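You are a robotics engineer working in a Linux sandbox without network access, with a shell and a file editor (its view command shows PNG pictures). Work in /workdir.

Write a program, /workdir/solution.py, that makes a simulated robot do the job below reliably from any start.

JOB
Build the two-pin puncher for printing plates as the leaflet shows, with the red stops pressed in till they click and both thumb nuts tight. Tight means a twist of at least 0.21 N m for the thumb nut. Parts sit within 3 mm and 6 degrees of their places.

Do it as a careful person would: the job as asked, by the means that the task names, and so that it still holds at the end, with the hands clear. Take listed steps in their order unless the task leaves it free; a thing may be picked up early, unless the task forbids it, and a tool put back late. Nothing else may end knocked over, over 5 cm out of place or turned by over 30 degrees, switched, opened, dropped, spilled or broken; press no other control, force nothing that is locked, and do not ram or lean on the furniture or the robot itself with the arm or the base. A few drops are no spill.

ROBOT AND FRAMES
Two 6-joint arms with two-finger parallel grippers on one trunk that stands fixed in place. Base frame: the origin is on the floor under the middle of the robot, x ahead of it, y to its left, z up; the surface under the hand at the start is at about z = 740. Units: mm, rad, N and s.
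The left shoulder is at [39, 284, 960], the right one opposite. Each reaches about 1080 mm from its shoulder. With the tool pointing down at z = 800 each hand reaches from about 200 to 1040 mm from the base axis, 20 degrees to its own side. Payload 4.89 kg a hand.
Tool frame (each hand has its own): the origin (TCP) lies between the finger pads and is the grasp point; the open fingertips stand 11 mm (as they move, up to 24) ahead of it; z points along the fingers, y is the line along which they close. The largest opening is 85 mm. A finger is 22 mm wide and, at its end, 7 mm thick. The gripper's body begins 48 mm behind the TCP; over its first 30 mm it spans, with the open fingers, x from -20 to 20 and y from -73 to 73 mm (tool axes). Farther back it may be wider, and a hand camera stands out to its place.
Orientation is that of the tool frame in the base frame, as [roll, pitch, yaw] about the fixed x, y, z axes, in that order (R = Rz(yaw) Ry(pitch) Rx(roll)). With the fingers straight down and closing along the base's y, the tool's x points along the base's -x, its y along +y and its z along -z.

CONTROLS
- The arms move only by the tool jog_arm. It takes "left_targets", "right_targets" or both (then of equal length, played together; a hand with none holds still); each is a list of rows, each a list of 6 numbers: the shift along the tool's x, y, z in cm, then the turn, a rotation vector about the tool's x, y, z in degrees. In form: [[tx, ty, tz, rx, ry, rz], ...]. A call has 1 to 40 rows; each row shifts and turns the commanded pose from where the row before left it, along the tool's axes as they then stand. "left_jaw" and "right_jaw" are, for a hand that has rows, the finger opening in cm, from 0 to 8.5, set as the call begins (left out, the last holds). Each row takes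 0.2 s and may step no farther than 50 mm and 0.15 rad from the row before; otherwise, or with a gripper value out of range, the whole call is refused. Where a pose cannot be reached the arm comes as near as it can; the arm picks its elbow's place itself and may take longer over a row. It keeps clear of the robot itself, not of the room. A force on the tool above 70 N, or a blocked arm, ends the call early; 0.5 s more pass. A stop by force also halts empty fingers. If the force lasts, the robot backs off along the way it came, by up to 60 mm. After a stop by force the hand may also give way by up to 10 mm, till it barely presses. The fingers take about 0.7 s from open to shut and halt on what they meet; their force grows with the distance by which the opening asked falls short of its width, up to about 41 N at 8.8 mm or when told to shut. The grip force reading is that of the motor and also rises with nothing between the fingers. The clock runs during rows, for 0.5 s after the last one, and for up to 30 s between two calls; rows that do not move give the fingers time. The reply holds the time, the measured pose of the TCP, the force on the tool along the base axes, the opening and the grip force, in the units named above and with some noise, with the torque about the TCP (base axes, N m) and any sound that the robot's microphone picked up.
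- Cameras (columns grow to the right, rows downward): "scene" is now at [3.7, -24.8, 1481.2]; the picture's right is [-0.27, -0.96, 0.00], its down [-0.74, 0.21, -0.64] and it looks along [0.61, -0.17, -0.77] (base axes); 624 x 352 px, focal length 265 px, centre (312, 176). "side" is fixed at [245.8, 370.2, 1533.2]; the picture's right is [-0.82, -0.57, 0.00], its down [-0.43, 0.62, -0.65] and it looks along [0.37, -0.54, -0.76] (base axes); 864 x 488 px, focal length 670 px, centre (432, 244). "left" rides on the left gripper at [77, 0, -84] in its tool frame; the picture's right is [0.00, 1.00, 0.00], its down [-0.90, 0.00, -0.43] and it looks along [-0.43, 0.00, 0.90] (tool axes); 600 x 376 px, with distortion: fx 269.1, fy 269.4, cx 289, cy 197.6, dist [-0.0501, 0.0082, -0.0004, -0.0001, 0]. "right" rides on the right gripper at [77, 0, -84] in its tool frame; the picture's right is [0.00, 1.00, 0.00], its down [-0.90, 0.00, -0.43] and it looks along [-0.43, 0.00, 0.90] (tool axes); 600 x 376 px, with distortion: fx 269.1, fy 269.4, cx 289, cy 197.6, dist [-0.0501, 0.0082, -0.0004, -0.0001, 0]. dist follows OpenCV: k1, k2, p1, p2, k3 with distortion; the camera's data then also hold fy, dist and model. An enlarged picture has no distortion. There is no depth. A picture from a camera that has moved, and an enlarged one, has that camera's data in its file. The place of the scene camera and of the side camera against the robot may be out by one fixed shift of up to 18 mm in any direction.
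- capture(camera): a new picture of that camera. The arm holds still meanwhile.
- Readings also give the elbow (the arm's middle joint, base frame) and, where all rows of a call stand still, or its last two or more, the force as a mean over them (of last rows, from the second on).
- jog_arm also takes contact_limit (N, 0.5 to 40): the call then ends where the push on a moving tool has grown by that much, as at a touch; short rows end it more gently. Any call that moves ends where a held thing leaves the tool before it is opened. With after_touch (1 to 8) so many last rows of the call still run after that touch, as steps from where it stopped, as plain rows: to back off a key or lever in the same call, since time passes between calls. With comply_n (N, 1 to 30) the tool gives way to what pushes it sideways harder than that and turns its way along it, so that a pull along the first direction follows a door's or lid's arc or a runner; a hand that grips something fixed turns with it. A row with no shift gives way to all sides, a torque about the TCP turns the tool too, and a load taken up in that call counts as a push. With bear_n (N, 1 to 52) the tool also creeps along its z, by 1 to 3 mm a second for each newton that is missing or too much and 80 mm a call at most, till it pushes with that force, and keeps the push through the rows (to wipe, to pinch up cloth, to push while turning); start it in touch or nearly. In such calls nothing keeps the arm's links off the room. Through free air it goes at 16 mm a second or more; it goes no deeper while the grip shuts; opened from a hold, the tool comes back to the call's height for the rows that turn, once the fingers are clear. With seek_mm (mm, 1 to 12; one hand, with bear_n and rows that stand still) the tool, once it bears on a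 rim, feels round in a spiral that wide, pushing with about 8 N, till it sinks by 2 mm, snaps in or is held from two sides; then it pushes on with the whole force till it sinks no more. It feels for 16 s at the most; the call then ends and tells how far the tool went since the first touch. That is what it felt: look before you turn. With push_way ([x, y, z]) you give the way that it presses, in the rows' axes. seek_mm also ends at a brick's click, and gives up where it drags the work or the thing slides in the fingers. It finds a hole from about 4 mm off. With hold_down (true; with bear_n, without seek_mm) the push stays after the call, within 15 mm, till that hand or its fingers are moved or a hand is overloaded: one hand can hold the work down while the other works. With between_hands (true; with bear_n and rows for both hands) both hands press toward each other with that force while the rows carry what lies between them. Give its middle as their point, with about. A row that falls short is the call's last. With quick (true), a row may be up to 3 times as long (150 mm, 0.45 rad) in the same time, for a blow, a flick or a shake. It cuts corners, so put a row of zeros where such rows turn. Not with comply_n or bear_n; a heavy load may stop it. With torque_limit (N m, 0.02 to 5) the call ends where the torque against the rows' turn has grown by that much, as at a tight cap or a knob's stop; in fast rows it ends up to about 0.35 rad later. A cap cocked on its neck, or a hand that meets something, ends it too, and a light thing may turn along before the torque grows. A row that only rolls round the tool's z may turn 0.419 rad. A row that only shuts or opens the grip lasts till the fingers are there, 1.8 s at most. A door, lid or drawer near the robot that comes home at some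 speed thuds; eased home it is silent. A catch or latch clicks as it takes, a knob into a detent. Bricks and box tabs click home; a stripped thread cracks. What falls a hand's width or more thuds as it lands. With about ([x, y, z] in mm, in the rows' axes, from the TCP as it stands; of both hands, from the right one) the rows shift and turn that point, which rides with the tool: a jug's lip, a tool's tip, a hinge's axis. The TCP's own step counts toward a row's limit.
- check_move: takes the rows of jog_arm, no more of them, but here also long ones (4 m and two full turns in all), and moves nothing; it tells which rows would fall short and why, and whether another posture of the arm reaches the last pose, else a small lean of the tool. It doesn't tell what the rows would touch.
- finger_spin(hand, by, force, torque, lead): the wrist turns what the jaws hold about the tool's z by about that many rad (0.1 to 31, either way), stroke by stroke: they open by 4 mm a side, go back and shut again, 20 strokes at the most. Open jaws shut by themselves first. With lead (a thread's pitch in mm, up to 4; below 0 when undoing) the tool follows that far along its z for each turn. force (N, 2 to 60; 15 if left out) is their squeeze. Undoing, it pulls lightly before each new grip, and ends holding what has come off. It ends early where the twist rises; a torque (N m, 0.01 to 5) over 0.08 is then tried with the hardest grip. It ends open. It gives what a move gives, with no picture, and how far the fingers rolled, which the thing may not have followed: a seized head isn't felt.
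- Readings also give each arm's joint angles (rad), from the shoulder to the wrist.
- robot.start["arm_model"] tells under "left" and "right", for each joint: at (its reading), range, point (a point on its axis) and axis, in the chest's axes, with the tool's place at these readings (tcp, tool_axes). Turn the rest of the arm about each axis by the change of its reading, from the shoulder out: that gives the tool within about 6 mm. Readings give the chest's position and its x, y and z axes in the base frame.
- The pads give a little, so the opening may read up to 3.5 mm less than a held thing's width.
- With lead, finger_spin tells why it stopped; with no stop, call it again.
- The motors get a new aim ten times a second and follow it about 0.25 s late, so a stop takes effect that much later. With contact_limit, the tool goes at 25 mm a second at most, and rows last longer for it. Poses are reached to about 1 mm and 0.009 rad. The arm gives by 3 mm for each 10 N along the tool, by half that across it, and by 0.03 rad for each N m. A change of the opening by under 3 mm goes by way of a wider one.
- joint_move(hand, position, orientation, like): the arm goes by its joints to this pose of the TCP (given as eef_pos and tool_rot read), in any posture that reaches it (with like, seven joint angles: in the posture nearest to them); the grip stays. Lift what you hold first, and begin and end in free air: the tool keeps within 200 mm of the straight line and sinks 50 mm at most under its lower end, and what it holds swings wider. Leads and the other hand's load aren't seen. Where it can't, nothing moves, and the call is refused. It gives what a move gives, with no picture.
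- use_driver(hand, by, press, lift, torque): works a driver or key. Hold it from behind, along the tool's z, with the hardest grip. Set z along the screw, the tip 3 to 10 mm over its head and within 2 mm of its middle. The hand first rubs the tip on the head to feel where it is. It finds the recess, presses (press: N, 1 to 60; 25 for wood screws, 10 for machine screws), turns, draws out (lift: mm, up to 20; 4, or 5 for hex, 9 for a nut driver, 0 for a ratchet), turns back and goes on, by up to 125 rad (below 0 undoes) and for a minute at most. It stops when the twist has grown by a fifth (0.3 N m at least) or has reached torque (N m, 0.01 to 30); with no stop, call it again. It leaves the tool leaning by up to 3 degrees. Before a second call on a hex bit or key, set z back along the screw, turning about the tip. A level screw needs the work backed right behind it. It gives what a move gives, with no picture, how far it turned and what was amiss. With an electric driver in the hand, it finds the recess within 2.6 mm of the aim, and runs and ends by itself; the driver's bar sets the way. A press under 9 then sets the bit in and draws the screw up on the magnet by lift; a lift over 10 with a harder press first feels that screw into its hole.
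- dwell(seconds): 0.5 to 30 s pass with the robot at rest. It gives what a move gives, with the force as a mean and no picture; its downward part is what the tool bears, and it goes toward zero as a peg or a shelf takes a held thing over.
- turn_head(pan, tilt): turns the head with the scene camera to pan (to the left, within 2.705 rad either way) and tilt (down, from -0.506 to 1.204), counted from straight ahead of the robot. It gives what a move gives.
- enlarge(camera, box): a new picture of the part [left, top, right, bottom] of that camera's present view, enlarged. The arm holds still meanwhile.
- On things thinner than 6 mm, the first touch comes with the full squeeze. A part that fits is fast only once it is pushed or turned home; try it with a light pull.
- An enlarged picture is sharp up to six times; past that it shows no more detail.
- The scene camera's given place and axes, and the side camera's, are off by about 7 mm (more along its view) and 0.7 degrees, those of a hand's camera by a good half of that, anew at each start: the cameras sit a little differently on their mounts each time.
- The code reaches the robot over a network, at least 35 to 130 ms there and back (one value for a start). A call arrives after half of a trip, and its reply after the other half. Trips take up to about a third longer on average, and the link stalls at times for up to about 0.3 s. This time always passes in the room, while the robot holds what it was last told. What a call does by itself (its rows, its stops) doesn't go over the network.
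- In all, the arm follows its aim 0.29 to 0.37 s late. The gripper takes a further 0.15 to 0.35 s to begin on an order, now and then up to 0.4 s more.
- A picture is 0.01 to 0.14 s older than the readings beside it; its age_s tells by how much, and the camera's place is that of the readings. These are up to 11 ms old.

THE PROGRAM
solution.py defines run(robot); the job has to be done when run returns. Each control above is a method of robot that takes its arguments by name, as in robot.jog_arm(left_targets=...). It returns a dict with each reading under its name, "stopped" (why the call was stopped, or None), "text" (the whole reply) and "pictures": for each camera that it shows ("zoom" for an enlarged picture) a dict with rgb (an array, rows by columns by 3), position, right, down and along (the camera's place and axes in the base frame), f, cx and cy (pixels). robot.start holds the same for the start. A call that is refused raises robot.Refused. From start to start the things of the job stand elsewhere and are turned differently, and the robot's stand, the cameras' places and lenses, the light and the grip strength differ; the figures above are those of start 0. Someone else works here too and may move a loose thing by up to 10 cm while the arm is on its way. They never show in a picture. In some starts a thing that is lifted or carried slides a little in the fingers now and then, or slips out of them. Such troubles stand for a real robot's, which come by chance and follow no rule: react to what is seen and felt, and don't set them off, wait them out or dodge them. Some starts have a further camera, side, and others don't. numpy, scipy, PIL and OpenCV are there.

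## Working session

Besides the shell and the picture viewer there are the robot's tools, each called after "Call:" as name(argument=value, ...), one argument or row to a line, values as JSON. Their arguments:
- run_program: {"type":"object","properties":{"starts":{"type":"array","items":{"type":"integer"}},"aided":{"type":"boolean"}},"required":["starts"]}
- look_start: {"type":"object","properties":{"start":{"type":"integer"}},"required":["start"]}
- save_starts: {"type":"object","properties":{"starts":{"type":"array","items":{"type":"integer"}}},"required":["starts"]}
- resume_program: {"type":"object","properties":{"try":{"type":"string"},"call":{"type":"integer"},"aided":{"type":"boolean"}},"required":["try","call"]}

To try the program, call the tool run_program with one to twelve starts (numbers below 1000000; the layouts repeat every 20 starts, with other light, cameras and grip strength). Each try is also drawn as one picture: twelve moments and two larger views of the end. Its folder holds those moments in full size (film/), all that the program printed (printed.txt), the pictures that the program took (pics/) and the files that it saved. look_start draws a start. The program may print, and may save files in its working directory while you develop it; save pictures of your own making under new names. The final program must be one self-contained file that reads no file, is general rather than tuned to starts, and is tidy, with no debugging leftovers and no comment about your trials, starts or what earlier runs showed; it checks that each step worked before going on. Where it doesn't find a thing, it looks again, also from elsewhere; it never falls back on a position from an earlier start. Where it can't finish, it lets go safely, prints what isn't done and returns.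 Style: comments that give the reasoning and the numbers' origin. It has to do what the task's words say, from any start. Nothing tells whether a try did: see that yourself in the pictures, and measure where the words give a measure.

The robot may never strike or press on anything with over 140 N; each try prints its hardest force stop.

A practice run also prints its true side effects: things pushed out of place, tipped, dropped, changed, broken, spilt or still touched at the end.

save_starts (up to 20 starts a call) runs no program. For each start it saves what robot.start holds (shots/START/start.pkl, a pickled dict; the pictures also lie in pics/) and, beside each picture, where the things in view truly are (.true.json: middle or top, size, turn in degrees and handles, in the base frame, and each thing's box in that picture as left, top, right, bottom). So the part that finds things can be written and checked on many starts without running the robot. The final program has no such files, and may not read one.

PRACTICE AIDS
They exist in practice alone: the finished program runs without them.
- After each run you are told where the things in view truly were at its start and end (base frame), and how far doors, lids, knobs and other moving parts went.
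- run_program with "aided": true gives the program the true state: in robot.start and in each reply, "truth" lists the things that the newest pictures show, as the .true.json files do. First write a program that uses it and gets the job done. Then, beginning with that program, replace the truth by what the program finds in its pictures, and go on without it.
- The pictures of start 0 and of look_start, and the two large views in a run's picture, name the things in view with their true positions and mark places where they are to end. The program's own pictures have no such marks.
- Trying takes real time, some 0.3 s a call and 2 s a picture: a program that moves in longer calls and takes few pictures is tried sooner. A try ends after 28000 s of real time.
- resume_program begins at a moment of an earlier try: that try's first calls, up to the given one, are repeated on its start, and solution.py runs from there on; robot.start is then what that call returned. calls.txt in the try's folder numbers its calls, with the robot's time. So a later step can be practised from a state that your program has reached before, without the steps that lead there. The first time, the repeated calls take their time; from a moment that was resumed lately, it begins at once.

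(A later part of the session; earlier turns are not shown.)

```bash
cd /workdir && cat src/10_geom.py src/15_debug.py src/20_shape.py src/25_parts.py
```

```text
import itertools
from dataclasses import dataclass
from functools import cached_property, lru_cache, partial
from typing import NamedTuple

import cv2
import numpy as np
from scipy.ndimage import maximum_filter1d
from scipy.spatial.transform import Rotation

# ------------------------------------------------------------------ poses
# A pose is a 4x4 matrix; lengths are in mm, angles in rad.

EX, EY, EZ = np.eye(3)


def pose(position=(0, 0, 0), rotvec=(0, 0, 0)):
    T = np.eye(4)
    T[:3, :3] = Rotation.from_rotvec(np.array(rotvec, float)).as_matrix()
    T[:3, 3] = position
    return T


def upright(position, yaw=0.0):
    return pose(position, (0, 0, yaw))


HALF_TURN = upright((0, 0, 0), np.pi)


def inv(T):
    return np.linalg.inv(T)


def apply(T, points):
    return np.asarray(points, float) @ T[:3, :3].T + T[:3, 3]


def shifted(T, by):
    return pose(by) @ T


def twisted(T, twist):
    """T after a shift and a turn about its own origin, both in outer axes."""
    out = pose(rotvec=twist[3:]) @ T
    out[:3, 3] = T[:3, 3] + twist[:3]
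    return out


def turn_between(A, B):
    """The rotation vector, in outer axes, that takes A's axes to B's."""
    return Rotation.from_matrix(B[:3, :3] @ A[:3, :3].T).as_rotvec()


def yaw_of(T):
    return np.arctan2(T[1, 0], T[0, 0])


def wrap(angle):
    return (angle + np.pi) % (2 * np.pi) - np.pi


def norm(v):
    return np.sqrt(np.einsum('...i,...i', v, v))


def unit(v):
    return v / np.maximum(norm(v), 1e-9)[..., None]


def grid(*axes):
    return np.array(list(itertools.product(*axes)), float)


def tilt_of(T):
    return np.arccos(np.clip(T[2, 2], -1, 1))


def flat_distance(A, B):
    return norm(A[:2, 3] - B[:2, 3])


def hand_down(position, yaw=0.0, lean=0.0):
    """Tool pose with the fingers down and the camera looking along `yaw`.

    A positive lean swings the fingertips forward, the way the camera looks.
    """
    return upright(position, yaw) @ pose(rotvec=(0, np.pi - lean, 0))


# DEBUG-BEGIN
import pickle
np.set_printoptions(precision=2, suppress=True, linewidth=200)
DBG = []; CALLS = [0]; TRUTHS = []
def note(*words):
    with open('trace.txt', 'a') as f: print(*words, file=f)
def trace(hand, control, args):
    CALLS[0] += 1
    r = hand.reply
    a = ' '.join(f'{len(v)}r' if 'targets' in k else f'{k.split("_")[-1]}={v:.3g}' for k, v in args.items() if k not in ('push_way', 'hand'))
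    tail = r['text'].split('head pan, tilt')[-1].split('\n')[1:]
    note(f"  #{CALLS[0]} t{r['t']:.0f} {hand.side[0]} {control[:3]} {a} -> {np.array(hand.read('eef_pos'))} e{np.round(hand.tcp[:3,3]-hand.aim[:3,3],1)} w{hand.opening} g{hand.read('finger_force'):.0f} F{np.round(hand.read('contact_force'))}", ' | '.join(t[:130].replace("the force on the tool changed by as much as was asked; the commanded pose now lies on the row's line", 'TOUCH') for t in tail))
def trace_view(hand, reply):
    pic = reply['pictures']['zoom']; TRUTHS.append(reply.get('truth') or [])
    CALLS[0] += 1
    pickle.dump(dict(pic={k: v for k, v in pic.items() if k != 'rgb'}, tcp=hand.tcp, mount=hand.mount, side=hand.side, green=hand.green, opening=hand.opening, truth=reply.get('truth')), open(f'v{CALLS[0]:03d}.pkl', 'wb'))
    note(f'  #{CALLS[0]} pic')
# DEBUG-END

# ----------------------------------------------------------------- shapes

def circle(x, y, z, r):
    a = np.linspace(0, 2 * np.pi, int(np.clip(6 * r, 20, 64)), endpoint=False)
    ring = np.c_[np.cos(a), np.sin(a), 0 * a]
    return r * ring + (x, y, z), np.cross(EZ, ring)


def line(a, b):
    a, b = np.array(a, float), np.array(b, float)
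    n = int(np.clip(norm(b - a) / 1.2, 3, 60))
    t = (np.arange(n)[:, None] + 0.5) / n
    return a + t * (b - a), np.tile(unit(b - a), (n, 1))


class Shape:
    """A part as boxes, posts and holes, with its origin at its foot.

    box: (half x, half y, bottom, top)
    post: (x, y, radius, bottom, top, chamfer)
    hole: (x, y, radius, height of its mouth, chamfer)
    The first post, or else the box, is what the fingers hold.
    """

    def __init__(self, boxes=(), posts=(), holes=()):
        self.boxes, self.posts, self.holes = boxes, posts, holes
        self.height = max([b[3] for b in boxes] + [p[4] for p in posts])
        self.radius = max([np.hypot(*b[:2]) for b in boxes] + [p[2] for p in posts])
        self.waist = EZ * np.mean(posts[0][3:5] if posts else boxes[0][2:])
        # `face` is the height of the widest top face; `core` are points well inside the part.
        if boxes:
            hx, hy, bottom, self.face = boxes[0]
            self.core = grid(hx * np.linspace(-0.9, 0.9, 8), (-hy / 2, hy / 2), [(bottom + self.face) / 2])
        else:
            hx = hy = self.radius
            self.face = max(p[4] for p in posts if p[2] == self.radius)
            self.core = circle(*self.waist, 0.65 * self.radius)[0][::2]
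        self.corners = grid((-hx, hx), (-hy, hy), (0, self.height))
        self.hulls = [grid((-a, a), (-b, b), ends) for a, b, *ends in boxes]
        self.hulls += [np.vstack([circle(x, y, z, r)[0] for z in ends]) for x, y, r, *ends, _ in posts]

    def lowest(self, T):
        return apply(T, np.vstack(self.hulls))[:, 2].min()

    def highest(self, T):
        return apply(T, np.vstack(self.hulls))[:, 2].max()

    def flipped(self, T):
        return T @ pose(self.height * EZ, np.pi * EX)

    def resting(self, T, spot):
        """The pose, turned like T, with the waist over `spot` and the lowest point level with it."""
        return shifted(T, spot - np.r_[apply(T, self.waist)[:2], self.lowest(T)])

    def outline(self, eye):
        """Points on the edges as seen from `eye`, and their directions.

        The third result says where to test whether each point is hidden: a
        hole's inner edge lies inside the solid, so its mouth stands for it.
        """
        edges, lift = [], []
        for hx, hy, z0, z1 in self.boxes:
            corners = [(hx, hy), (-hx, hy), (-hx, -hy), (hx, -hy)]
            for a, b in zip(corners, corners[1:] + corners[:1]):
                edges += [line((*a, z), (*b, z)) for z in (z0, z1)]
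        for x, y, r, z0, z1, c in self.posts:
            edges += [circle(x, y, z0 + c, r), circle(x, y, z1 - c, r)]
            if c:
                edges += [circle(x, y, z1, r - c)]
            away = np.hypot(eye[0] - x, eye[1] - y)
            if away > 2 * r:
                for side in (1, -1):
                    a = np.arctan2(eye[1] - y, eye[0] - x) + side * np.arccos(r / away)
                    at = (x + r * np.cos(a), y + r * np.sin(a))
                    edges.append(line((*at, z0 + c), (*at, z1 - c)))
        lift += [0] * len(edges)
        for x, y, r, z, c in self.holes:
            mouth, inward = (z, -c) if eye[2] > 0 else (0, c)
            edges.append(circle(x, y, mouth, r + c))
            lift.append(0)
            if c:
                edges.append(circle(x, y, mouth + inward, r))
                lift.append(-inward)
        points, ways = (np.vstack(e) for e in zip(*edges))
        lift = np.repeat(lift, [len(e[0]) for e in edges])
        return points, ways, points + lift[:, None] * EZ

    def hides(self, points, eye, grown=-0.15):
        """Whether the solid, grown by so much, stands between eye and points."""
        ray = eye - points
        ray[abs(ray) < 1e-9] = 1e-9

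        def slab(axis, low, high):
            t = (np.array([[low - grown], [high + grown]]) - points[:, axis]) / ray[:, axis]
            return t.min(0), t.max(0)

        def tube(x, y, r):
            p, d = points[:, :2] - (x, y), ray[:, :2]
            a, b, c = (d * d).sum(1), (p * d).sum(1), (p * p).sum(1) - (r + grown) ** 2
            root = np.sqrt(np.maximum(b * b - a * c, 0))
            return (-b - root) / a, (-b + root) / a

        solids = [[slab(0, -hx, hx), slab(1, -hy, hy), slab(2, z0, z1)]
                  for hx, hy, z0, z1 in self.boxes]
        for x, y, r, z0, z1, c in self.posts:
            solids += [[tube(x, y, r), slab(2, z0 + c, z1 - c)],
                       [tube(x, y, r - c), slab(2, z0, z1)]]
        hidden = np.zeros(len(points), bool)
        for spans in solids:
            enter, leave = np.max([s[0] for s in spans], 0), np.min([s[1] for s in spans], 0)
            hidden |= np.maximum(enter, 0) < np.minimum(leave, 1)
        return hidden

    def distance(self, points):
        """How far points lie from the solid; below 0 inside it."""
        x, y, z = np.transpose(points)
        gaps = [(abs(x) - hx, abs(y) - hy, np.maximum(z0 - z, z - z1)) for hx, hy, z0, z1 in self.boxes]
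        gaps += [(np.hypot(x - px, y - py) - r, np.maximum(z0 - z, z - z1)) for px, py, r, z0, z1, _ in self.posts]
        return np.min([norm(np.maximum(g, 0).T) + np.minimum(np.max(g, 0), 0) for g in gaps], 0)


# -------------------------------------------------------------- the parts
# All sizes were measured in close pictures of the kit, the seats by touch.

TABLE = 740.0
AREA = np.array([(150, -800), (1100, 800)])  # corners of the table's part that the arms reach


def pair(x, y, *rest):
    return [(x, y, *rest), (-x, y, *rest)]


class Kind(NamedTuple):
    name: str
    shape: Shape
    colour: str            # of its widest face, as colour_masks names it
    least: float           # score in `sweep`, midway between the part's and its look-alikes'
    seats: list = []       # where its foot belongs, in the base's frame
    rise: float = 0.0      # how far over the seat it meets its hole or stud
    width: float = 0.0     # where it is gripped
    tips: float = 0.0      # height of the fingertips over its foot
    turns: tuple = tuple(np.radians(range(0, 360, 15)))  # those that leave it the same
    yaws: tuple = (0,)     # of the hand on it
    proud: float = 0.0     # how far over the seat it rests till it is fastened
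    ground: str = 'table'  # the colour round it at the start
    foot: float = TABLE    # the height that it stands on at the start


BASE = Kind('base', Shape(boxes=[(125, 50, 0, 20)], posts=pair(95, 17, 4, 18, 61, 1.1),
                          holes=pair(50, -12, 10.4, 20, 0.8) + pair(22, 14, 3.3, 20, 0.8)),
            'blue', 0.33)
DIE = Kind('die', Shape(posts=[(0, 0, 10, 0, 21.2, 0.75)], holes=[(0, 0, 3.3, 21.2, 0.75)]),
           'black', 0.4, pair(50, -12, 10), rise=10, width=20, tips=12.7)
STOP = Kind('red stop', Shape(posts=[(0, 0, 6.9, 7.5, 20.5, 0.2), (0, 0, 3, 0, 8.5, 0)]),
            'red', 0.4, pair(22, 14, 12.5), rise=7.5, width=14, tips=10.5, proud=1,
            ground='wood', foot=TABLE + 30.5)
SPACER = Kind('spacer', Shape(posts=[(0, 0, 10.5, 0, 15, 0.6)], holes=[(0, 0, 4.4, 15, 0.65)]),
              'white', 0.33, pair(95, 17, 20), rise=41, width=21, tips=3)
PLATE = Kind('guide plate', Shape(boxes=[(110, 28, 0, 13)],
                                  holes=pair(95, 16, 4.4, 13, 0.7) + pair(50, -13, 9.2, 13, 0.7)),
             'white', 0.45, [(0, 1, 35)], rise=26, width=56, tips=2.5, turns=(0,), yaws=(0, np.pi))
NUT = Kind('thumb nut', Shape(posts=[(0, 0, 14, 5, 14, 0.6), (0, 0, 8, 0, 6, 0)], holes=[(0, 0, 4.4, 14, 0.6)]),
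           'brass', 0.3, pair(95, 17, 48), rise=13, width=28, tips=4, proud=7.3)
SPRING = Kind('spring', Shape(posts=[(0, 0, 8.1, 1.4, 22.3, 0), (0, 0, 8.8, 22.3, 23.7, 0), (0, 0, 8.8, 0, 1.4, 0)],
                              holes=[(0, 0, 4.2, 23.7, 0)]),
              'yellow', 0.22, pair(50, -12, 43), rise=5, width=17.6, tips=7)
PIN = Kind('pin', Shape(posts=[(0, 0, 8, 30.3, 43, 0.5), (0, 0, 3.15, 0, 31.5, 0.7), (0, 0, 4, 41.8, 51.8, 0.9)]),
           'grey', 0.48, pair(50, -12, 36.4), rise=30.3, width=16, tips=32)
BAR = Kind('press bar', Shape(boxes=[(68, 12, 0, 13)], posts=[(0, 0, 19.7, 24.5, 37, 1.3), (0, 0, 8, 12, 25, 0)],
                              holes=pair(50, 0, 4.7, 13, 0)),
           'blue', 0.42, [(0, -12, 79.4)], rise=9, width=40, tips=22, turns=(0, np.pi), yaws=(np.pi / 2,))
# The wooden block in which the stops stand at first, with holes 40 mm apart.
BLOCK = Shape(boxes=[(80, 20, 0, 38)], holes=pair(20, 0, 3.3, 38, 0) + pair(60, 0, 3.3, 38, 0))
PITCH = 1.25  # of the studs' thread

LEAFLET_ORDER = [DIE, STOP, SPACER, PLATE, NUT, SPRING, PIN, BAR]
# The surest first: a spring could pass for a nut and a die for a pin, not the other way round.
SEARCH_ORDER = [PLATE, BAR, STOP, DIE, SPRING, SPACER, NUT, PIN]
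EITHER_END_UP = [DIE, SPACER, SPRING]


def body_of(kind):
    return [(kind.shape, np.eye(4))]
```

```bash
cd /workdir && cat src/30_view.py src/40_hand.py
```

```text
# ------------------------------------------------------ pictures and fits
# A "body" is a list of (shape, pose in the body's frame).

def tint_and_light(rgb):
    """The tint, as log(green / red) and log(green / blue), which shadows leave alone."""
    level = np.log(cv2.GaussianBlur(rgb.astype(np.float32), (0, 0), 1) + 6)
    return level[..., 1:2] - level[..., ::2], level[..., 1]


def table_tint(rgb):
    """The green table's tint for one camera, from a wide picture that it fills."""
    tint = tint_and_light(rgb)[0].reshape(-1, 2)
    return np.median(tint[(tint.min(1) > 0.02) & (tint.sum(1) > 0.12)], 0)


def colour_masks(rgb, green):
    """Sort the pixels by colour.

    Colours are counted from the table's, which takes out the camera's cast and
    exposure. The middles were measured on the parts; the table itself scatters
    by 0.02, and anything grey lies 0.2 from it.
    """
    tint, light = tint_and_light(rgb)
    tint = tint - green
    table, grey = norm(tint) < 0.075, norm(tint - (-0.14, -0.15)) < 0.11
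    light = light - np.median(light[table] if table.any() else light)
    masks = {'table': table,
             'grey': grey,
             'black': grey & (light < -0.1),
             'white': grey & (light > 0.15),
             'blue': norm(tint - (-0.03, -0.29)) < 0.08,
             'wood': norm(tint - (-0.43, 0.24)) < 0.16,
             'card': norm(tint - (-0.31, 0.1)) < 0.05,
             'red': (tint[..., 0] < -0.7) & (abs(tint[..., 1]) < 0.25),
             'yellow': (tint[..., 1] > 0.45) | (tint[..., 1] > 0.1) & (tint[..., 0] > -0.28) & (light > 0.2)}
    # Seen from straight above, a nut glares white.
    masks['brass'] = masks['yellow'] | masks['white'] & (light > 0.35)
    return masks


class View:
    """One enlarged, and so undistorted, picture with its camera's pose."""

    def __init__(self, picture, tcp, mount, green):
        self.rgb, self.f, self.tcp, self.green = picture['rgb'], picture['f'], tcp, green
        self.place(mount)
        self.centre = np.array([picture['cx'], picture['cy']]) - 0.5
        self.size = np.array(self.rgb.shape[1::-1])

    @cached_property
    def colours(self):
        return colour_masks(self.rgb, self.green)

    @property
    @lru_cache(4)  # they are large, so only the last few views keep theirs
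    def gradients(self):
        # The root lifts the dark tones, where the die and the base have their edges.
        smooth = cv2.GaussianBlur(16 * np.sqrt(self.rgb.astype(np.float32) + 8), (0, 0), 1)
        return [cv2.Sobel(smooth, -1, *d, scale=1 / 8) for d in ((1, 0), (0, 1))]

    def steepness(self):
        return np.hypot(*map(norm, self.gradients))

    @cached_property
    def faint(self):
        """The least slope that is an edge; most of any picture is plain, so its median is the grain."""
        return max(1.0, 3 * np.median(self.steepness()))

    def place(self, mount):
        self.mount, self.camera = mount, self.tcp @ mount
        self.eye = self.camera[:3, 3]

    def reduced(self, by):
        cx, cy = by * (self.centre + 0.5)
        rgb = cv2.resize(self.rgb, None, fx=by, fy=by, interpolation=cv2.INTER_AREA)
        return View({'rgb': rgb, 'f': by * self.f, 'cx': cx, 'cy': cy}, self.tcp, self.mount, self.green)

    def project(self, points):
        q = apply(inv(self.camera), points)
        return self.f * q[..., :2] / np.maximum(q[..., 2:], 1) + self.centre

    def on_level(self, uv, z):
        """Where the rays through pixels meet the level z."""
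        xy = (np.asarray(uv, float) - self.centre) / self.f
        ray = np.concatenate([xy, np.ones_like(xy[..., :1])], -1) @ self.camera[:3, :3].T
        return self.eye + ray * (z - self.eye[2]) / np.minimum(ray[..., 2:], -1e-3)

    def spread(self, image, corner, cell, shape):
        """An image of this view's size, laid out on a level grid that begins at `corner`."""
        q = apply(inv(self.camera), corner + cell * np.array([EY, EX, 0 * EZ]))
        K = np.array([[self.f, 0, self.centre[0]], [0, self.f, self.centre[1]], [0, 0, 1]])
        return cv2.warpPerspective(image.astype(np.float32), K @ np.c_[q[0] - q[2], q[1] - q[2], q[2]], shape[::-1],
                                   flags=cv2.WARP_INVERSE_MAP | cv2.INTER_LINEAR)

    def inside(self, uv, border=2):
        return ((uv >= border) & (uv < self.size - border - 1)).all(-1)

    def pixels_per_mm(self, point):
        return self.f / max(apply(inv(self.camera), point)[2], 1)

    @staticmethod
    def sample(image, uv):
        uv = np.atleast_2d(uv).astype(np.float32)
        grid = uv if uv.ndim == 3 else uv[None]
        out = cv2.remap(image, grid[..., 0], grid[..., 1], cv2.INTER_LINEAR,
                        borderMode=cv2.BORDER_REPLICATE)
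        return out if uv.ndim == 3 else out[0]

    def hidden(self, points, solids, grown=-0.15):
        hidden = np.zeros(len(points), bool)
        for shape, T in solids:
            hidden |= shape.hides(apply(inv(T), points), apply(inv(T), self.eye), grown)
        return hidden

    def edges(self, body, T, cover=()):
        """The body's visible edge points, their pixels and their normals there."""
        solids = [(shape, T @ L) for shape, L in body]
        found = []
        for shape, S in solids:
            points, ways, tests = shape.outline(apply(inv(S), self.eye))
            found.append((apply(S, points), ways @ S[:3, :3].T, apply(S, tests)))
        points, ways, tests = (np.vstack(a) for a in zip(*found))
        uv = self.project(points)
        seen = self.inside(uv) & ~self.hidden(tests, solids) & ~self.hidden(tests, cover, 0.5)
        along = unit(self.project(points + 0.1 * ways) - uv)
        return points[seen], uv[seen], np.c_[-along[:, 1], along[:, 0]][seen]

    def away_from_edges(self, solids, by):
        """An image that is 0 within `by` mm of the solids' edges and 1 elsewhere."""
        image = np.ones(self.rgb.shape[:2], np.float32)
        for shape, T in solids:
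            if self.inside(self.project(T[:3, 3]), -self.size).all():
                scale = self.pixels_per_mm(T[:3, 3])
                _, uv, normals = self.edges([(shape, np.eye(4))], T, [s for s in solids if s[1] is not T])
                along = (2 if shape.boxes else 0.6) * scale * normals[:, ::-1] * (1, -1)
                strokes = np.round(np.stack([uv - along, uv + along], 1)).astype(np.int32)
                cv2.polylines(image, list(strokes), False, 0, int(np.ceil(2 * by * scale)))
        return image

    def silhouette(self, hulls, grown):
        """A mask of what convex clouds of points cover, and `grown` mm more."""
        mask = np.zeros(self.rgb.shape[:2], np.uint8)
        for hull in hulls:
            uv = self.project(hull)
            if self.inside(uv, -150).any():
                outline = cv2.convexHull(np.round(uv).astype(np.int32))
                cv2.fillConvexPoly(mask, outline, 1)
                cv2.polylines(mask, [outline], True, 1, int(np.clip(2 * grown * self.pixels_per_mm(hull[0]), 1, 50)))
        return mask > 0

    def slope(self, uv, normals):
        """The change of colour across each edge, at a row of pixels per edge."""
        nx, ny = normals.T[..., None, None].astype(np.float32)
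        gx, gy = (self.sample(gradient, uv) for gradient in self.gradients)
        return norm(gx * nx + gy * ny)

    def nearest_edges(self, uv, normals, reach):
        """How far along each normal the best edge lies; NaN where there is none."""
        if not len(uv):
            return np.zeros(0)
        steps = np.arange(-reach - 0.5, reach + 0.51, 0.5)
        g = self.slope(uv[:, None] + steps[:, None] * normals[:, None], normals)
        mid = g[:, 1:-1]
        peak = (mid > g[:, :-2]) & (mid >= g[:, 2:]) & (mid > self.faint)
        merit = peak * np.minimum(mid, 4 * self.faint) * np.exp(-(steps[1:-1] / reach) ** 2)
        i, row = merit.argmax(1) + 1, np.arange(len(uv))
        a, b, c = g[row, i - 1], g[row, i], g[row, i + 1]
        offset = steps[i] + 0.25 * (a - c) / np.minimum(a - 2 * b + c, -1e-6)
        return np.where(peak.any(1), offset, np.nan)

    def best_shift(self, uv, normals, reach):
        """The shift of an outline, in pixels, that lays it on the most edges."""
        pick = slice(None, None, max(1, len(uv) // 250))
        uv, normals, best = uv[pick], normals[pick], np.zeros(2)
        step = max(1.0, reach / 24)
        for span, by in ((reach, step), (step, step / 3)):
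            axis = np.arange(-span, span + by / 2, by)
            shifts = best + np.stack(np.meshgrid(axis, axis), -1).reshape(-1, 2)
            g = self.slope(uv[:, None] + shifts, normals)
            merit = (g / (g + 3 * self.faint)).mean(0)
            best = shifts[merit.argmax()]
        return best, merit.max()


ON_TABLE = np.eye(6)[[0, 1, 5]]
SLIDE_FLAT = np.eye(6)[:2]
SLIDE = np.eye(6)[:3]


def robust_step(J, miss, scale):
    """Solve J step = miss, with little heed to rows that are off by more than `scale`."""
    step = np.zeros(J.shape[1])
    for _ in range(8):
        w = 1 / (1 + ((miss - J @ step) / scale) ** 2)
        step = np.linalg.solve(J.T @ (w[:, None] * J) + 0.02 * np.eye(len(step)), J.T @ (w * miss))
    return step


def fit_edges(views, edges, T, freedoms, search, widest):
    """Move a thing along the given twists till its `edges(view, T)` lie on the pictures'.

    With `search` (mm) it first tries all places that far along the first two
    twists. Returns the pose and the share of the edges that the pictures show,
    in the direction where that is least: a plate's long sides alone don't tell
    where it is.
    """
    def match(view, reach):
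        scale = view.pixels_per_mm(T[:3, 3])
        points, uv, normals = edges(view, T)
        moved = [view.project(points + 1e-3 * (t[:3] + np.cross(t[3:], points - T[:3, 3]))) for t in freedoms]
        J = ((np.array(moved) - view.project(points)) * normals).sum(-1).T * 1e3
        return J / scale, view.nearest_edges(uv, normals, max(1.5, reach * scale)) / scale, normals

    points, uv, normals = edges(views[0], T)
    if search and len(points) >= 12:
        shift, _ = views[0].best_shift(uv, normals, search * views[0].pixels_per_mm(T[:3, 3]))
        mid = points.mean(0)
        J = views[0].project(mid + freedoms[:2, :3]) - views[0].project(mid)
        T = shifted(T, np.linalg.solve(J.T, shift) @ freedoms[:2, :3])
    # The last reach is under a chamfer's width, so that its two edges aren't mixed up.
    for reach in [r for r in (8.0, 5.0, 3.0, 2.0, 1.4, 1.0, 0.6, 0.4, 0.3) if r <= widest]:
        J, miss, normals = (np.concatenate(a) for a in zip(*(match(view, reach) for view in views)))
        seen = np.isfinite(miss)
        if seen.sum() < 12:
            return T, 0.0
        T = twisted(T, robust_step(J[seen], miss[seen], reach / 3) @ freedoms)
    shown, wanted = normals[seen].T @ normals[seen], normals.T @ normals + np.eye(2)
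    return T, np.linalg.eigvals(np.linalg.solve(wanted, shown)).real.min()


def fit(view, body, T, freedoms, search=0.0, cover=()):
    """Fit a body that the `cover` solids may hide; a long one may be turned by 2 degrees."""
    widest = 5 if body[0][0].boxes else 2
    return fit_edges([view], lambda v, S: v.edges(body, S, cover), T, freedoms, search, widest)

# -------------------------------------------------------------- the hands

class Trouble(Exception):
    """A step didn't go as planned; the message says what was seen."""


def tip_lead(opening):
    """How far the fingertips stand ahead of the TCP (found by touching the table)."""
    return float(np.interp(opening, (0, 16, 30, 43, 56, 70, 85), (23.8, 24.1, 23.6, 22.2, 19.8, 16.2, 11)))


def stated_mount():
    """The hand camera in the tool frame, as the robot's description gives it."""
    c, s = np.cos(np.radians(25.5)), np.sin(np.radians(25.5))
    mount = pose((77, 0, -84))
    mount[:3, :3] = np.array([[0, 1, 0], [-c, 0, -s], [-s, 0, c]]).T
    return mount


def rows_between(poses):
    moves = [inv(A) @ B for A, B in zip(poses, poses[1:])]
    return [[*(M[:3, 3] / 10).tolist(), *np.degrees(turn_between(np.eye(4), M)).tolist()] for M in moves]


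class Hand:
    """One arm with its gripper and camera.

    Rows move the commanded pose, which no reading tells and which is truer than
    any one reading. So it is kept here as `aim`, with its variance as `doubt`.
    """

    STILL = [[0.0] * 6]

    def __init__(self, robot, side):
        self.robot, self.side, self.reply = robot, side, robot.start
        self.outward = 1 if side == 'left' else -1
        self.mount, self.calibrated = stated_mount(), False
        self.aim, self.doubt = self.tcp, 0.1
        self.load, self.heard, self.survey = None, '', []
        picture = robot.start['pictures'][side]
        self.frame = np.array(picture['rgb'].shape[1::-1])
        self.focal, self.middle = picture['f'], np.array([picture['cx'], picture['cy']])
        self.green = table_tint(picture['rgb'])
        model = robot.start['arm_model'][side]
        p, across = np.array(model['point']), np.array(model['axis'][1])
        self.shoulder = p[0] + robot.start['chest position']
        self.stretch = norm(np.cross(p[3] - p[1], across)) + norm(np.cross(p[4] - p[3], across))
        self.wrist_aside = (p[5] - p[0]) @ across
        self.wrist_link = abs((p[6] - p[5]) @ model['axis'][5])
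        self.wrist_to_tcp = abs((model['tcp'] - p[5]) @ model['axis'][6])

    # Readings

    def read(self, name):
        return self.reply[f'{self.side}_{name}']

    @property
    def tcp(self):
        return pose(self.read('eef_pos'), Rotation.from_euler('xyz', self.read('tool_rot')).as_rotvec())

    @property
    def opening(self):
        return self.read('grip_width')

    @property
    def clicked(self):
        """A stop snaps as it goes home and pops if it is pulled out again."""
        return self.heard.rfind('snap') > self.heard.rfind('pop')

    # Reach

    def heading(self, T):
        """The direction of the upright plane in which the arm works at this pose."""
        wrist = T[:3, 3] - self.wrist_to_tcp * T[:3, 2] - self.shoulder
        aside = np.clip(self.wrist_aside / norm(wrist[:2]), -1, 1)
        return np.arctan2(wrist[1], wrist[0]) - np.arcsin(aside)

    def yaw(self, T):
        """The hand's yaw, counted the way round that the last joint can go."""
        return self.heading(T) + self.twist(T)

    def wrist(self, T):
        """Where the three joints of the wrist are at this pose, from the hand inward."""
        cos, sin = np.cos(self.heading(T)), np.sin(self.heading(T))
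        out, up = unit(np.array([T[0, 2] * cos + T[1, 2] * sin, T[2, 2]]))
        links = [self.wrist_to_tcp * T[:3, 2], self.wrist_link * np.array([-up * cos, -up * sin, out]),
                 self.wrist_aside * np.array([-sin, cos, 0])]
        return T[:3, 3] - np.cumsum(links, 0)

    def twist(self, T):
        return wrap(np.arctan2(T[1, 1], T[0, 1]) - np.pi / 2 - self.heading(T))

    def spare_reach(self, T):
        """How many mm the arm has left at this pose; below 0 it can't get there."""
        span = norm(self.wrist(T)[2] - self.shoulder)
        # The last joint ends at 3.05 rad, and the elbow folds no closer than 130 mm.
        return self.stretch - span if abs(self.twist(T)) < 2.85 and span > 160 else -100.0

    def can_go(self, *goals):
        """Ask the robot, which also knows where it would run into itself."""
        path = self.way(goals, 60)
        rows = rows_between([self.aim] + path[::-(len(path) // 40 + 1)][::-1])
        return 'fall short' not in self.robot.check_move(**{f'{self.side}_targets': rows})['text']

    # Moving

    def call(self, control, **arguments):
        self.reply = getattr(self.robot, control)(**arguments)
        if 'commanded pose is now the measured one' in (self.reply['stopped'] or ''):
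            self.aim, self.doubt = self.tcp, 0.1
        trace(self, control, arguments)
        self.heard += self.reply.get('heard') or ''
        if self.load and ('left the tool' in (self.reply['stopped'] or '')
                          or self.opening < self.load.width / 2):
            lost, self.load = self.load, None
            self.aim, self.doubt = self.tcp, 1.0
            raise Trouble(f'the {lost.kind.name} slipped out of the {self.side} hand')
        return self.reply['stopped']

    def jog(self, rows, jaw=None, **options):
        if jaw is not None:
            options[f'{self.side}_jaw'] = float(np.clip(jaw / 10, 0, 8.5))
        return self.call('jog_arm', **{f'{self.side}_targets': rows}, **options)

    def between(self, A, B, step):
        """Poses from A to B, at most `step` mm and 0.14 rad apart."""
        spin = self.yaw(B) - self.yaw(A)
        tip = turn_between(A, pose(rotvec=spin * -EZ) @ B)
        way = B[:3, 3] - A[:3, 3]
        n = int(np.ceil(max(norm(way) / step, np.hypot(spin, norm(tip)) / 0.14, 1e-6)))
        return [twisted(twisted(A, np.r_[way, tip] * t), np.r_[0, 0, 0, spin * t * EZ])
                for t in np.arange(1, n + 1) / n]

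    def way(self, goals, step):
        """Poses through all the goals, with a rest at sharp corners, which the lagging arm would cut."""
        path, going = [self.aim], np.zeros(3)
        for goal in goals:
            if not np.allclose(goal, path[-1], atol=1e-4):
                before, going = going, unit(goal[:3, 3] - path[-1][:3, 3])
                rests = 1 if before.any() and before @ going < 0.6 else 0
                path += [path[-1]] * rests + self.between(path[-1], goal, step)
        return path[1:] + path[-1:]

    def follow(self, poses, jaw=None, **options):
        """Play one row for each pose; tells why the arm stopped, if it did."""
        start = self.aim
        for i in range(0, len(poses), 40):
            path = [self.aim] + poses[i:i + 40]
            self.aim = path[-1]
            try:
                stopped = self.jog(rows_between(path), jaw, **options)
            except self.robot.Refused:
                self.aim = path[0]
                raise
            if stopped and "on the row's line" in stopped:
                self.aim = min(path, key=lambda T: norm(T[:3, 3] - self.tcp[:3, 3]))
                self.doubt += 0.05
            if stopped:
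                return stopped
        steps = norm(np.diff([T[:3, 3] for T in [start] + poses], axis=0))
        if steps.max() > 0.01 and 'contact_limit' not in options:
            self.correct_aim(steps[steps > 0.01][-1], steps.sum())

    def correct_aim(self, last_step, length):
        """Weigh the reading against the reckoned aim, as a Kalman filter does.

        The tool scatters about its aim by 0.45 mm after a row of 1 mm and by
        1 mm after a long one. Tool angles are read to 0.001 rad, which makes
        the reckoning less sure with each mm travelled.
        """
        miss = self.tcp[:3, 3] - self.aim[:3, 3]
        if norm(miss) > 7 or norm(turn_between(self.aim, self.tcp)) > 0.03:
            self.aim, self.doubt = self.tcp, 1.0
            return
        self.doubt += 0.005 + (0.001 * length) ** 2
        gain = self.doubt / (self.doubt + np.interp(last_step, (1, 20), (0.45, 1.0)) ** 2)
        self.aim, self.doubt = shifted(self.aim, gain * miss), (1 - gain) * self.doubt

    def go(self, *goals, step=40, jaw=None):
        """Go through free air, and wait till the arm is steady enough for a picture."""
        for _ in range(2):
            goal = goals[-1]
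            stopped = self.follow(self.way(goals, step) + [goal] * 2, jaw)
            miss = norm(self.tcp[:3, 3] - goal[:3, 3])
            if stopped or miss < 7:
                break
            goals = [goal]
        if stopped or miss > 8:
            raise Trouble(f'the {self.side} hand stopped {miss:.0f} mm short ({stopped})')

    def settle(self, goal, way=EZ):
        """Go to a pose with care: the last 4 mm in short rows, from the given side."""
        self.go(shifted(goal, 4 * way), step=20)
        for back in (2, 0):
            self.go(shifted(goal, back * way), step=1)

    def feel(self, goal, limit, step=1.0):
        """Go slowly toward a pose; true if a touch ended the move."""
        return bool(self.follow(self.way([goal], step), contact_limit=limit))

    def rise(self, by, step=5):
        self.go(shifted(self.aim, by * EZ), step=step)

    def set_jaw(self, opening):
        # The gripper begins up to 0.75 s late and then needs up to 0.7 s.
        self.jog(self.STILL * 6, opening)

    def seek(self, force, width):
        """Bear straight down and feel round for a hole."""
        way = (self.tcp[:3, :3].T @ -EZ).tolist()
        if not self.jog(self.STILL * 5, bear_n=force, push_way=way, seek_mm=width):
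            self.aim, self.doubt = self.tcp, 4.0

    # Seeing

    def look(self, points, margin=12.0):
        """An enlarged picture that takes in these points and `margin` mm around them."""
        q = apply(inv(self.tcp @ self.mount), np.atleast_2d(points))
        depth = np.maximum(q[:, 2:], 20)
        uv, pad = self.focal * q[:, :2] / depth + self.middle, self.focal * margin / depth
        low, high = (uv - pad).min(0), (uv + pad).max(0)
        # Past six times a picture shows no more detail.
        size = self.frame * np.clip(((high - low) / self.frame).max(), 1 / 6, 1)
        corner = np.clip((low + high - size) / 2, 0, self.frame - size)
        return self.enlarge([*corner, *(corner + size)])

    def enlarge(self, box):
        reply = self.robot.enlarge(camera=self.side, box=[int(round(b)) for b in box])
        # The place given with a picture is less true than the tool's reading.
        view = View(reply['pictures']['zoom'], self.tcp, self.mount, self.green)
        trace_view(self, reply)
        return view
```

```bash
cd /workdir && cat src/50_calib.py src/55_find.py src/56_fallen.py src/57_room.py src/58_load.py
```

```text
def calibrate(views, mount, body, T, known):
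    """Find how a camera truly sits on its hand, from pictures of one resting body.

    One mount and, unless it is `known`, one place of the body on the table have
    to explain all the views. At first they disagree by many mm, so each is
    fitted on its own to learn which pixels show which edge. Returns the mount,
    the body's pose and the median miss in mm.
    """
    def varied(x):
        return mount @ pose(x[:3], x[3:6] / 300), T if known else twisted(T, x[6:] * (1, 1, 0.01) @ ON_TABLE)

    def misses(x):
        tried, S = varied(x)
        out = []
        for view, (points, uv, normals) in zip(views, matches):
            view.place(tried)
            out.append(((uv - view.project(apply(S, points))) * normals).sum(1)
                       / view.pixels_per_mm(S[:3, 3]))
        return np.concatenate(out)

    def merit(depth):
        for view in views:
            view.place(mount @ pose(depth * EZ))
        return sum(v.best_shift(*v.edges(body, T)[1:], 16 * v.pixels_per_mm(T[:3, 3]))[1] for v in views)

    # The camera is off most along its view, which changes the size of what it sees.
    mount = mount @ pose(max(np.arange(-15, 16, 3), key=merit) * EZ)
    for search, reach in ((16, 1.5), (6, 1.0), (0, 0.8), (0, 0.5), (0, 0.4), (0, 0.4)):
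        matches = []
        for view in views:
            view.place(mount)
            S = T
            if search:
                S = fit(view, body, S, ON_TABLE, search)[0]
                S = fit(view, body, S, np.eye(6)[[0, 1, 2, 5]])[0]
            points, uv, normals = view.edges(body, S)
            offset = view.nearest_edges(uv, normals, max(1.5, reach * view.pixels_per_mm(S[:3, 3])))
            ok = np.isfinite(offset)
            matches.append((apply(inv(S), points[ok]), (uv + offset[:, None] * normals)[ok], normals[ok]))
        for scale in (3 * reach, reach / 3) if search else (reach / 3,):
            miss = misses(np.zeros(9))
            J = np.array([miss - misses(0.01 * x) for x in np.eye(9)]).T / 0.01
            mount, T = varied(robust_step(J, miss, scale))
    return mount, T, np.median(abs(misses(np.zeros(9))))

# ---------------------------------------------------------- finding things

def stencils(shape, cell, yaw):
    """Weights for a shape's widest top face and for a band round it, on a level grid."""
    n = int((shape.radius + 10) / cell)
    xy = cell * np.stack(np.mgrid[-n:n + 1, -n:n + 1], -1) @ upright((0, 0, 0), yaw)[:2, :2]
    if shape.boxes:
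        out = (abs(xy) - shape.boxes[0][:2]).max(-1)
        # A knob or a stud hides some of both.
        counts = np.all([norm(xy - p[:2]) > p[2] + 8 for p in shape.posts], 0)
    else:
        out = norm(xy) - shape.radius
        counts = np.all([norm(xy) > h[2] + 1 for h in shape.holes], 0)
    face = counts * np.clip(0.5 - (out + 1) / cell, 0, 1)
    band = counts * np.clip(1.5 - abs(out - 1.5 - cell) / cell, 0, 1)
    return face / face.sum(), band / band.sum()


def best_of(views, shape, poses):
    """Of a long thing's possible poses the one that its edges and holes bear out, made finer."""
    def shown(view):
        return view.inside(view.project(apply(poses[0], shape.outline(1e3 * EZ)[0]))).mean()

    best = sorted(views, key=shown)[::-1][:2]
    ways = [[fit(view, [(shape, np.eye(4))], T, ON_TABLE, 8) for view in best] for T in poses]
    return max(ways, key=lambda fits: sum(share for _, share in fits))[0][0]


def sweep(views, kind, area, taken=()):
    """Where things of this kind stand between two corners, the surest first.

    All pictures are laid out at the height of its top face. There they agree:
    the face has its colour and a band round it the ground's. The band counts
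    twice, so the rim of something larger or a picture on a leaflet scores little.
    Places within the `taken` solids are left out.
    """
    shape = kind.shape
    cell = 4.0 if shape.boxes else 2.0
    size = tuple(np.ceil((area[1] - area[0]) / cell).astype(int))
    corner = np.r_[area[0], kind.foot + shape.face]
    sums = sum(v.spread(np.dstack([v.colours[kind.colour], v.colours[kind.ground], np.ones_like(v.colours['table'])]),
                        corner, cell, size) for v in views)
    shares = cv2.split(sums / np.maximum(sums[..., 2:], 0.5))
    best, yaws = np.zeros(size), np.zeros(size)
    for yaw in np.radians(np.arange(0, 180, 2.5)) if shape.boxes else [0.0]:
        face, band = (cv2.filter2D(share, -1, weights, borderType=cv2.BORDER_CONSTANT)
                      for share, weights in zip(shares, stencils(shape, cell, yaw)))
        score = face * band ** 2
        yaws[score > best] = yaw
        best = np.maximum(best, score)
    found = []
    while best.max() > kind.least:
        at = np.unravel_index(best.argmax(), size)
        T = upright((*(corner[:2] + cell * np.array(at)), kind.foot), yaws[at])
        if all(other.distance(apply(inv(S), [T[:3, 3] + 10 * EZ]))[0] > 6 for other, S in taken):
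            found.append(best_of(views, shape, [T, T @ HALF_TURN]) if shape.boxes else T)
        cv2.circle(best, (int(at[1]), int(at[0])), int(shape.radius / cell) + 4, 0, -1)
    return found

def postures(kind):
    """Ways that a part may lie, close enough together for a fit to get from one to any other."""
    if kind is PLATE:
        ways = [(yaw, 0) for yaw in range(0, 360, 5)]
    elif kind is BAR:  # on its side it rests on the knob's rim, tilted by 73 degrees
        ways = [(yaw, tilt) for yaw in range(0, 180, 6) for tilt in (-73, 0, 73)]
    else:
        steps = {0: 360, 25: 60, 55: 30, 90: 6 if kind is PIN else 15, 135: 45, 180: 360}
        ways = [(yaw, tilt) for tilt, step in steps.items()
                for yaw in range(0, 360, step) if tilt <= 90 or kind not in EITHER_END_UP]
    return [upright((0, 0, 0), yaw) @ pose(rotvec=tilt * EX) for yaw, tilt in np.radians(ways)]


def tint_of(kind):
    """The colour that a part keeps from all sides and in the hand's shadow."""
    return {'black': 'grey', 'white': 'grey', 'yellow': 'brass'}.get(kind.colour, kind.colour)


def strays(views, kind, solids, others):
    """Spots where a part of this kind may have fallen, the likeliest first.

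    Table, base and plate are plain, so edges that nothing known accounts for
    give a part away, the more so with its colour between them.
    """
    cell = 4.0
    size = tuple(np.ceil((AREA[1] - AREA[0]) / cell).astype(int))
    # Threads, coils, glints and the insides of holes have edges of their own.
    busy = [apply(T, hull) for shape, T in solids
            for hull in shape.hulls[len(shape.boxes):] + [circle(x, y, z, r)[0] for x, y, r, z, _ in shape.holes]]
    layers = []
    for view, other in zip(views, others):
        blur = 5 * view.pixels_per_mm(view.on_level(view.size / 2, TABLE))
        open_to_view = ~view.silhouette(busy, 3) & (cv2.dilate(np.uint8(other), None, iterations=8) == 0)
        edges = (view.steepness() > max(2 * view.faint, 5)) * view.away_from_edges(solids, 3) * open_to_view
        edges = np.minimum(cv2.GaussianBlur(edges, (0, 0), blur), 0.25) * 4
        tint = cv2.GaussianBlur(np.float32(view.colours[tint_of(kind)] * open_to_view), (0, 0), blur)
        layers.append(np.dstack([edges, tint, np.ones_like(tint)]))
    best, heights = np.zeros(size), np.zeros(size)
    for z in TABLE + np.arange(10, 70, 10):
        edges, tint, count = cv2.split(sum(view.spread(layer, np.r_[AREA[0], z], cell, size)
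                                           for view, layer in zip(views, layers)))
        score = edges * (tint + 0.05 * count) / np.maximum(count, 2) ** 2
        heights[score > best] = z
        best = np.maximum(best, score)
    spots = np.dstack([*(AREA[0, :, None, None] + cell * np.indices(size)), heights])
    found = []
    while best.max() > 0.1 and len(found) < 12:
        at = np.unravel_index(best.argmax(), size)
        found.append(np.r_[spots[at], best.max()])
        cv2.circle(best, (int(at[1]), int(at[0])), 6, 0, -1)
    return found


def posture(views, kind, spot, levels, solids):
    """How a part lies near `spot`, on one of the levels, by two close views; None if it isn't there.

    Each posture is slid over blurred copies of the views, and the best few are
    fitted freely to the sharp ones. An edge that shows speaks for a pose and one
    that doesn't against it, so a nut's collar tells which way up it is. The edges
    of the known `solids` count for nothing.
    """
    shape, body = kind.shape, body_of(kind)
    blurred = [view.reduced(0.8 / view.pixels_per_mm(spot)) for view in views]
    strange = {view: view.away_from_edges(solids, 0.8) for view in views + blurred}
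    tints = {view: view.colours[tint_of(kind)].astype(np.float32) for view in views + blurred}
    shifts = grid(*2 * [np.arange(-21, 22, 1.5)], [0])

    def slid(T):
        merit, waist = 0, apply(T, shape.waist)
        for view in blurred:
            _, uv, normals = view.edges(body, T)
            if len(uv) < 12:
                return -np.inf, T
            every = len(uv) // 80 + 1
            by = view.project(waist + shifts) - view.project(waist)
            uv = uv[::every, None] + by
            normals = normals[::every]
            g = np.maximum(view.slope(uv, normals) - view.slope(uv, normals[:, ::-1] * (1, -1)), 0)
            tint = view.sample(tints[view], view.project(apply(T, shape.core))[:, None] + by).mean(0)
            votes = view.sample(strange[view], uv) * (g / (g + 3 * view.faint) * (1 + tint) - 0.6)
            votes = every * votes.sum(0).reshape(29, 29)
            # The views may disagree by a step, as the level is not exact.
            merit += (cv2.dilate(votes, None) + 0.1 * votes).ravel()
        return merit.max(), shifted(T, shifts[merit.argmax()])

    def fitted(T):
        for widest in (8 if shape.boxes else 2, 1):
            T, share = fit_edges(views, lambda view, S: view.edges(body, S, solids), T, np.eye(6), 0, widest)
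        evidence, tint = 0, 0
        for view in views:
            _, uv, normals = view.edges(body, T, solids)
            if len(uv):
                shown = np.isfinite(view.nearest_edges(uv, normals, 0.4 * view.pixels_per_mm(spot)))
                evidence += (view.sample(strange[view], uv) * (2 * shown - 1)).sum()
            tint += view.sample(tints[view], view.project(apply(T, shape.core))).mean() / len(views)
        DBG.append((round(evidence), round(share, 2), round(tint, 2), round(np.degrees(tilt_of(T))), np.round(apply(T, shape.height / 2 * EZ)), round(shape.lowest(T) - TABLE, 1), T))
        # Only a part that sits in a hole or on a stud can be inside another solid.
        points = apply(T, np.vstack(shape.hulls))
        sunk = any(other.distance(apply(inv(S), points)).min() < -2.5 for other, S in solids)
        return evidence * (share > 0.45 and tint > 0.3 and shape.lowest(T) > TABLE - 3.5) * (1 - 0.4 * sunk), T

    tried = [slid(shape.resting(R, (*spot[:2], z))) for R in postures(kind) for z in levels]
    best = sorted(tried, key=lambda found: -found[0])[:16]
    evidence, T = max((fitted(T) for _, T in best), key=lambda found: found[0])
    return at_rest(kind, T, solids) if evidence > 45 else None


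def at_rest(kind, T, solids):
    """The pose put straight and on its floor, where it is that within the fit's error."""
    shape, waist, tilt = kind.shape, apply(T, kind.shape.waist), tilt_of(T)
    if kind in EITHER_END_UP and tilt > np.pi / 2:
        T, tilt = shape.flipped(T), np.pi - tilt
    off = round(tilt / (np.pi / 2)) * np.pi / 2 - tilt
    if abs(off) < np.radians(1.5 if shape.boxes else 6):
        T = twisted(T, np.r_[0, 0, 0, off * unit(np.cross(EZ, T[:3, 2]))])
    floors = [TABLE] + [S[2, 3] + other.face for other, S in solids
                        if other.boxes and other.distance(apply(inv(S), [waist]))[0] < shape.height]
    T = shifted(T, waist - apply(T, shape.waist))
    drop = min((shape.lowest(T) - floor for floor in floors), key=abs)
    return shifted(T, -drop * EZ) if abs(drop) < 2.5 else T

# --------------------------------------------------------- what is in the way

class Room:
    """The other things on the table, as far as the pictures can't rule them out.

    A ray that meets the table or a known part has gone through air, and things
    are solid from the table up. What no ray clears counts as 260 mm high, a
    little over the leaflets, which are the tallest things here.
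    """

    CELL, LEVELS = 5.0, np.arange(10, 260, 10)

    def __init__(self, views, solids):
        size = tuple(((AREA[1] - AREA[0]) / self.CELL).astype(int))

        def seen(masks, level):
            return np.any([view.spread(mask, np.r_[AREA[0], TABLE + level], self.CELL, size) > 0.9
                           for view, mask in zip(views, masks)], 0)

        def patches(*colours):
            """The broad areas of these colours, with what is printed or lies on them."""
            area = seen([sum(view.colours[colour] for colour in colours) for view in views], 0)
            area = cv2.morphologyEx(np.uint8(area), cv2.MORPH_CLOSE, np.ones((21, 21)))
            return cv2.dilate(cv2.morphologyEx(area, cv2.MORPH_OPEN, np.ones((15, 15))), np.ones((7, 7))) > 0

        known = [apply(T, shape.corners) for shape, T in solids]
        self.clear = [cv2.erode(np.uint8(view.colours['table'] | view.silhouette(known, 5)), None) for view in views]
        paper, brown = patches('white'), patches('card', 'wood')
        free = np.zeros(size, bool)
        free[:int(150 / self.CELL)] = True  # the floor between robot and table
        self.gaps, self.tops = [], np.full(size, TABLE, np.float32)
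        for level in self.LEVELS:
            # The leaflets lean away by 37 degrees; a cell for each level makes 27.
            free[1:] |= free[:-1] & paper[1:] & (level > 10)
            # What is brown, the card blank or the roller's tray, is under 70 mm high.
            free |= seen(self.clear, level) | brown & ~paper & (level > 70)
            self.gaps.append(self.distances(free))
            self.tops[~free] = TABLE + level + 10
        self.gaps = np.array(self.gaps + [np.full(size, 1e3, np.float32)])

    def distances(self, free):
        return self.CELL * (cv2.distanceTransform(np.uint8(free), cv2.DIST_L2, 5) - 0.5)

    def cells(self, points):
        cells = np.round((points[..., :2] - AREA[0]) / self.CELL).astype(int)
        return tuple(np.clip(cells, 0, np.array(self.tops.shape) - 1).T)

    def gap(self, points):
        """How far sideways each point is from anything that comes up to 10 mm under it."""
        level = np.clip((points[:, 2] - TABLE) / 10 - 2, 0, len(self.LEVELS)).astype(int)
        return self.gaps[(level, *self.cells(points))]

    def ground(self, solids, margin):
        """A map of how high everything stands, the solids too, widened by `margin`."""
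        ground = self.tops.copy()
        for hull in (apply(T, hull) for shape, T in solids for hull in shape.hulls):
            outline = cv2.convexHull(np.int32(np.transpose(self.cells(hull)[::-1])))
            ground = np.maximum(ground, cv2.fillConvexPoly(0 * ground, outline, float(hull[:, 2].max())))
        width = 2 * round(margin / self.CELL) + 1
        return cv2.dilate(ground, cv2.getStructuringElement(cv2.MORPH_ELLIPSE, (width, width)))

    def large_things(self):
        """For each view, a mask of the other things that are too large to be a small part."""
        masks = []
        for clear in self.clear:
            _, labels, stats, _ = cv2.connectedComponentsWithStats(cv2.morphologyEx(1 - clear, cv2.MORPH_OPEN, None))
            masks.append((labels > 0) & (stats[:, cv2.CC_STAT_AREA] > 3000)[labels])
        return masks


@lru_cache
def hand_hull(opening):
    """Slices of points through the fingers, the gripper and the camera, in the tool frame.

    A finger is 7 mm thick at its end and 24 from 22 mm up, where its links begin.
    """
    lead, pad = tip_lead(opening), opening / 2
    slices = [(0, 11, pad, pad + thick, lead - back)
              for back, thick in ((0, 7), (11, 7), (22, 24), (33, 24), (45, 33), (58, 38))]
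    slices += [(0, 20, 8, 73, -48), (0, 20, 8, 73, -65), (0, 40, 8, 60, -85), (0, 45, 8, 45, -120),
               (0, 50, 8, 50, -170), (85, 30, 4, 30, -65), (85, 30, 4, 30, -105)]
    return np.array([[(x + i * hx, side * y, z) for i in (-1, 0, 1) for side in (-1, 1)
                      for y in np.linspace(inner, outer, 4)] for x, hx, inner, outer, z in slices])


FINGER_SLICES = 6
WRIST_JOINT = grid(np.linspace(-45, 45, 6), np.linspace(-45, 45, 4), [-45])  # the underside of its housing


def outreach(hand, T, opening):
    """The slices of a hand at pose T, and those of the three joints of its wrist."""
    return np.vstack([apply(T, hand_hull(round(opening))), hand.wrist(T)[:, None] + WRIST_JOINT])


def tip_height(T, opening):
    return apply(T, hand_hull(round(opening))[0])[:, 2].min()


def crowding(slices, room, solids, margin):
    """A cost that grows as slices come nearer than `margin` to anything, and jumps at a touch."""
    points = slices.reshape(-1, 3)
    gap = room.gap(points)
    for shape, T in solids:
        if norm(points - T[:3, 3]).min() < shape.radius + shape.height + margin:
            gap = np.minimum(gap, shape.distance(apply(inv(T), points)))
    gap = gap.reshape(len(slices), -1).min(1)
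    return (np.maximum(margin - gap, 0) ** 2 + 200 * (gap < 0.5)).sum()

class Load:
    """A held part, with its pose in the tool frame and its edges as first seen there."""

    def __init__(self, kind, width, view, T, cover):
        self.kind, self.width, self.origin, self.grip = kind, width, T, inv(view.tcp) @ T
        points, uv, normals = view.edges(body_of(kind), T, cover)
        scale = view.pixels_per_mm(T[:3, 3])
        offsets = view.nearest_edges(uv, normals, 0.5 * scale) / scale
        seen = np.isfinite(offsets)
        self.points, self.normals = apply(inv(T), points[seen]), normals[seen]
        self.offsets = self.normals * offsets[seen, None]

    def hull(self):
        """Points round the part, in the tool frame."""
        low, high = self.kind.shape.corners[[0, -1]]
        return apply(self.grip, grid(*(np.linspace(a, b, int((b - a) / 20) + 2) for a, b in zip(low, high))))

    def follow(self, view):
        """Allow for a slide in the fingers; returns how far the part moved in the picture.

        The camera rides with the part, so its edges keep their pixels unless it
        slid. Depth is uncertain by half a mm, so a change in depth alone is ignored.
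        """
        def edges(view, T):
            points = apply(T, self.points)
            return points, view.project(points) + scale * self.offsets, self.normals

        before, axes = view.tcp @ self.grip, view.tcp[:3, :3].T
        scale = view.pixels_per_mm(before[:3, 3])
        # Between flat pads a part can tip only round the line of their closing; a knob can also turn.
        tipping = axes[1:3 if self.kind is BAR else 2]
        any_way = np.vstack([np.c_[axes, 0 * axes], np.c_[0 * tipping, tipping]])
        downward = np.c_[[EZ, axes[1]], np.zeros((2, 3))]
        # Its weight pulls it down, so that account wins unless another fits clearly better.
        T, share = fit_edges([view], edges, before, downward, 10, 1)
        other, better = fit_edges([view], edges, before, any_way, 7, 3)
        if better > share + 0.08:
            T, share = other, better
        moved = np.percentile(norm(edges(view, T)[1] - edges(view, before)[1]), 80) / scale
        note('INHAND', (inv(view.tcp) @ T - self.grip)[:3, 3], np.degrees(turn_between(self.grip, inv(view.tcp) @ T))[1:], 'px', round(moved, 2), round(share, 2))
        if share > 0.45 and moved > 0.4:
            self.grip = inv(view.tcp) @ T
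        return moved
```

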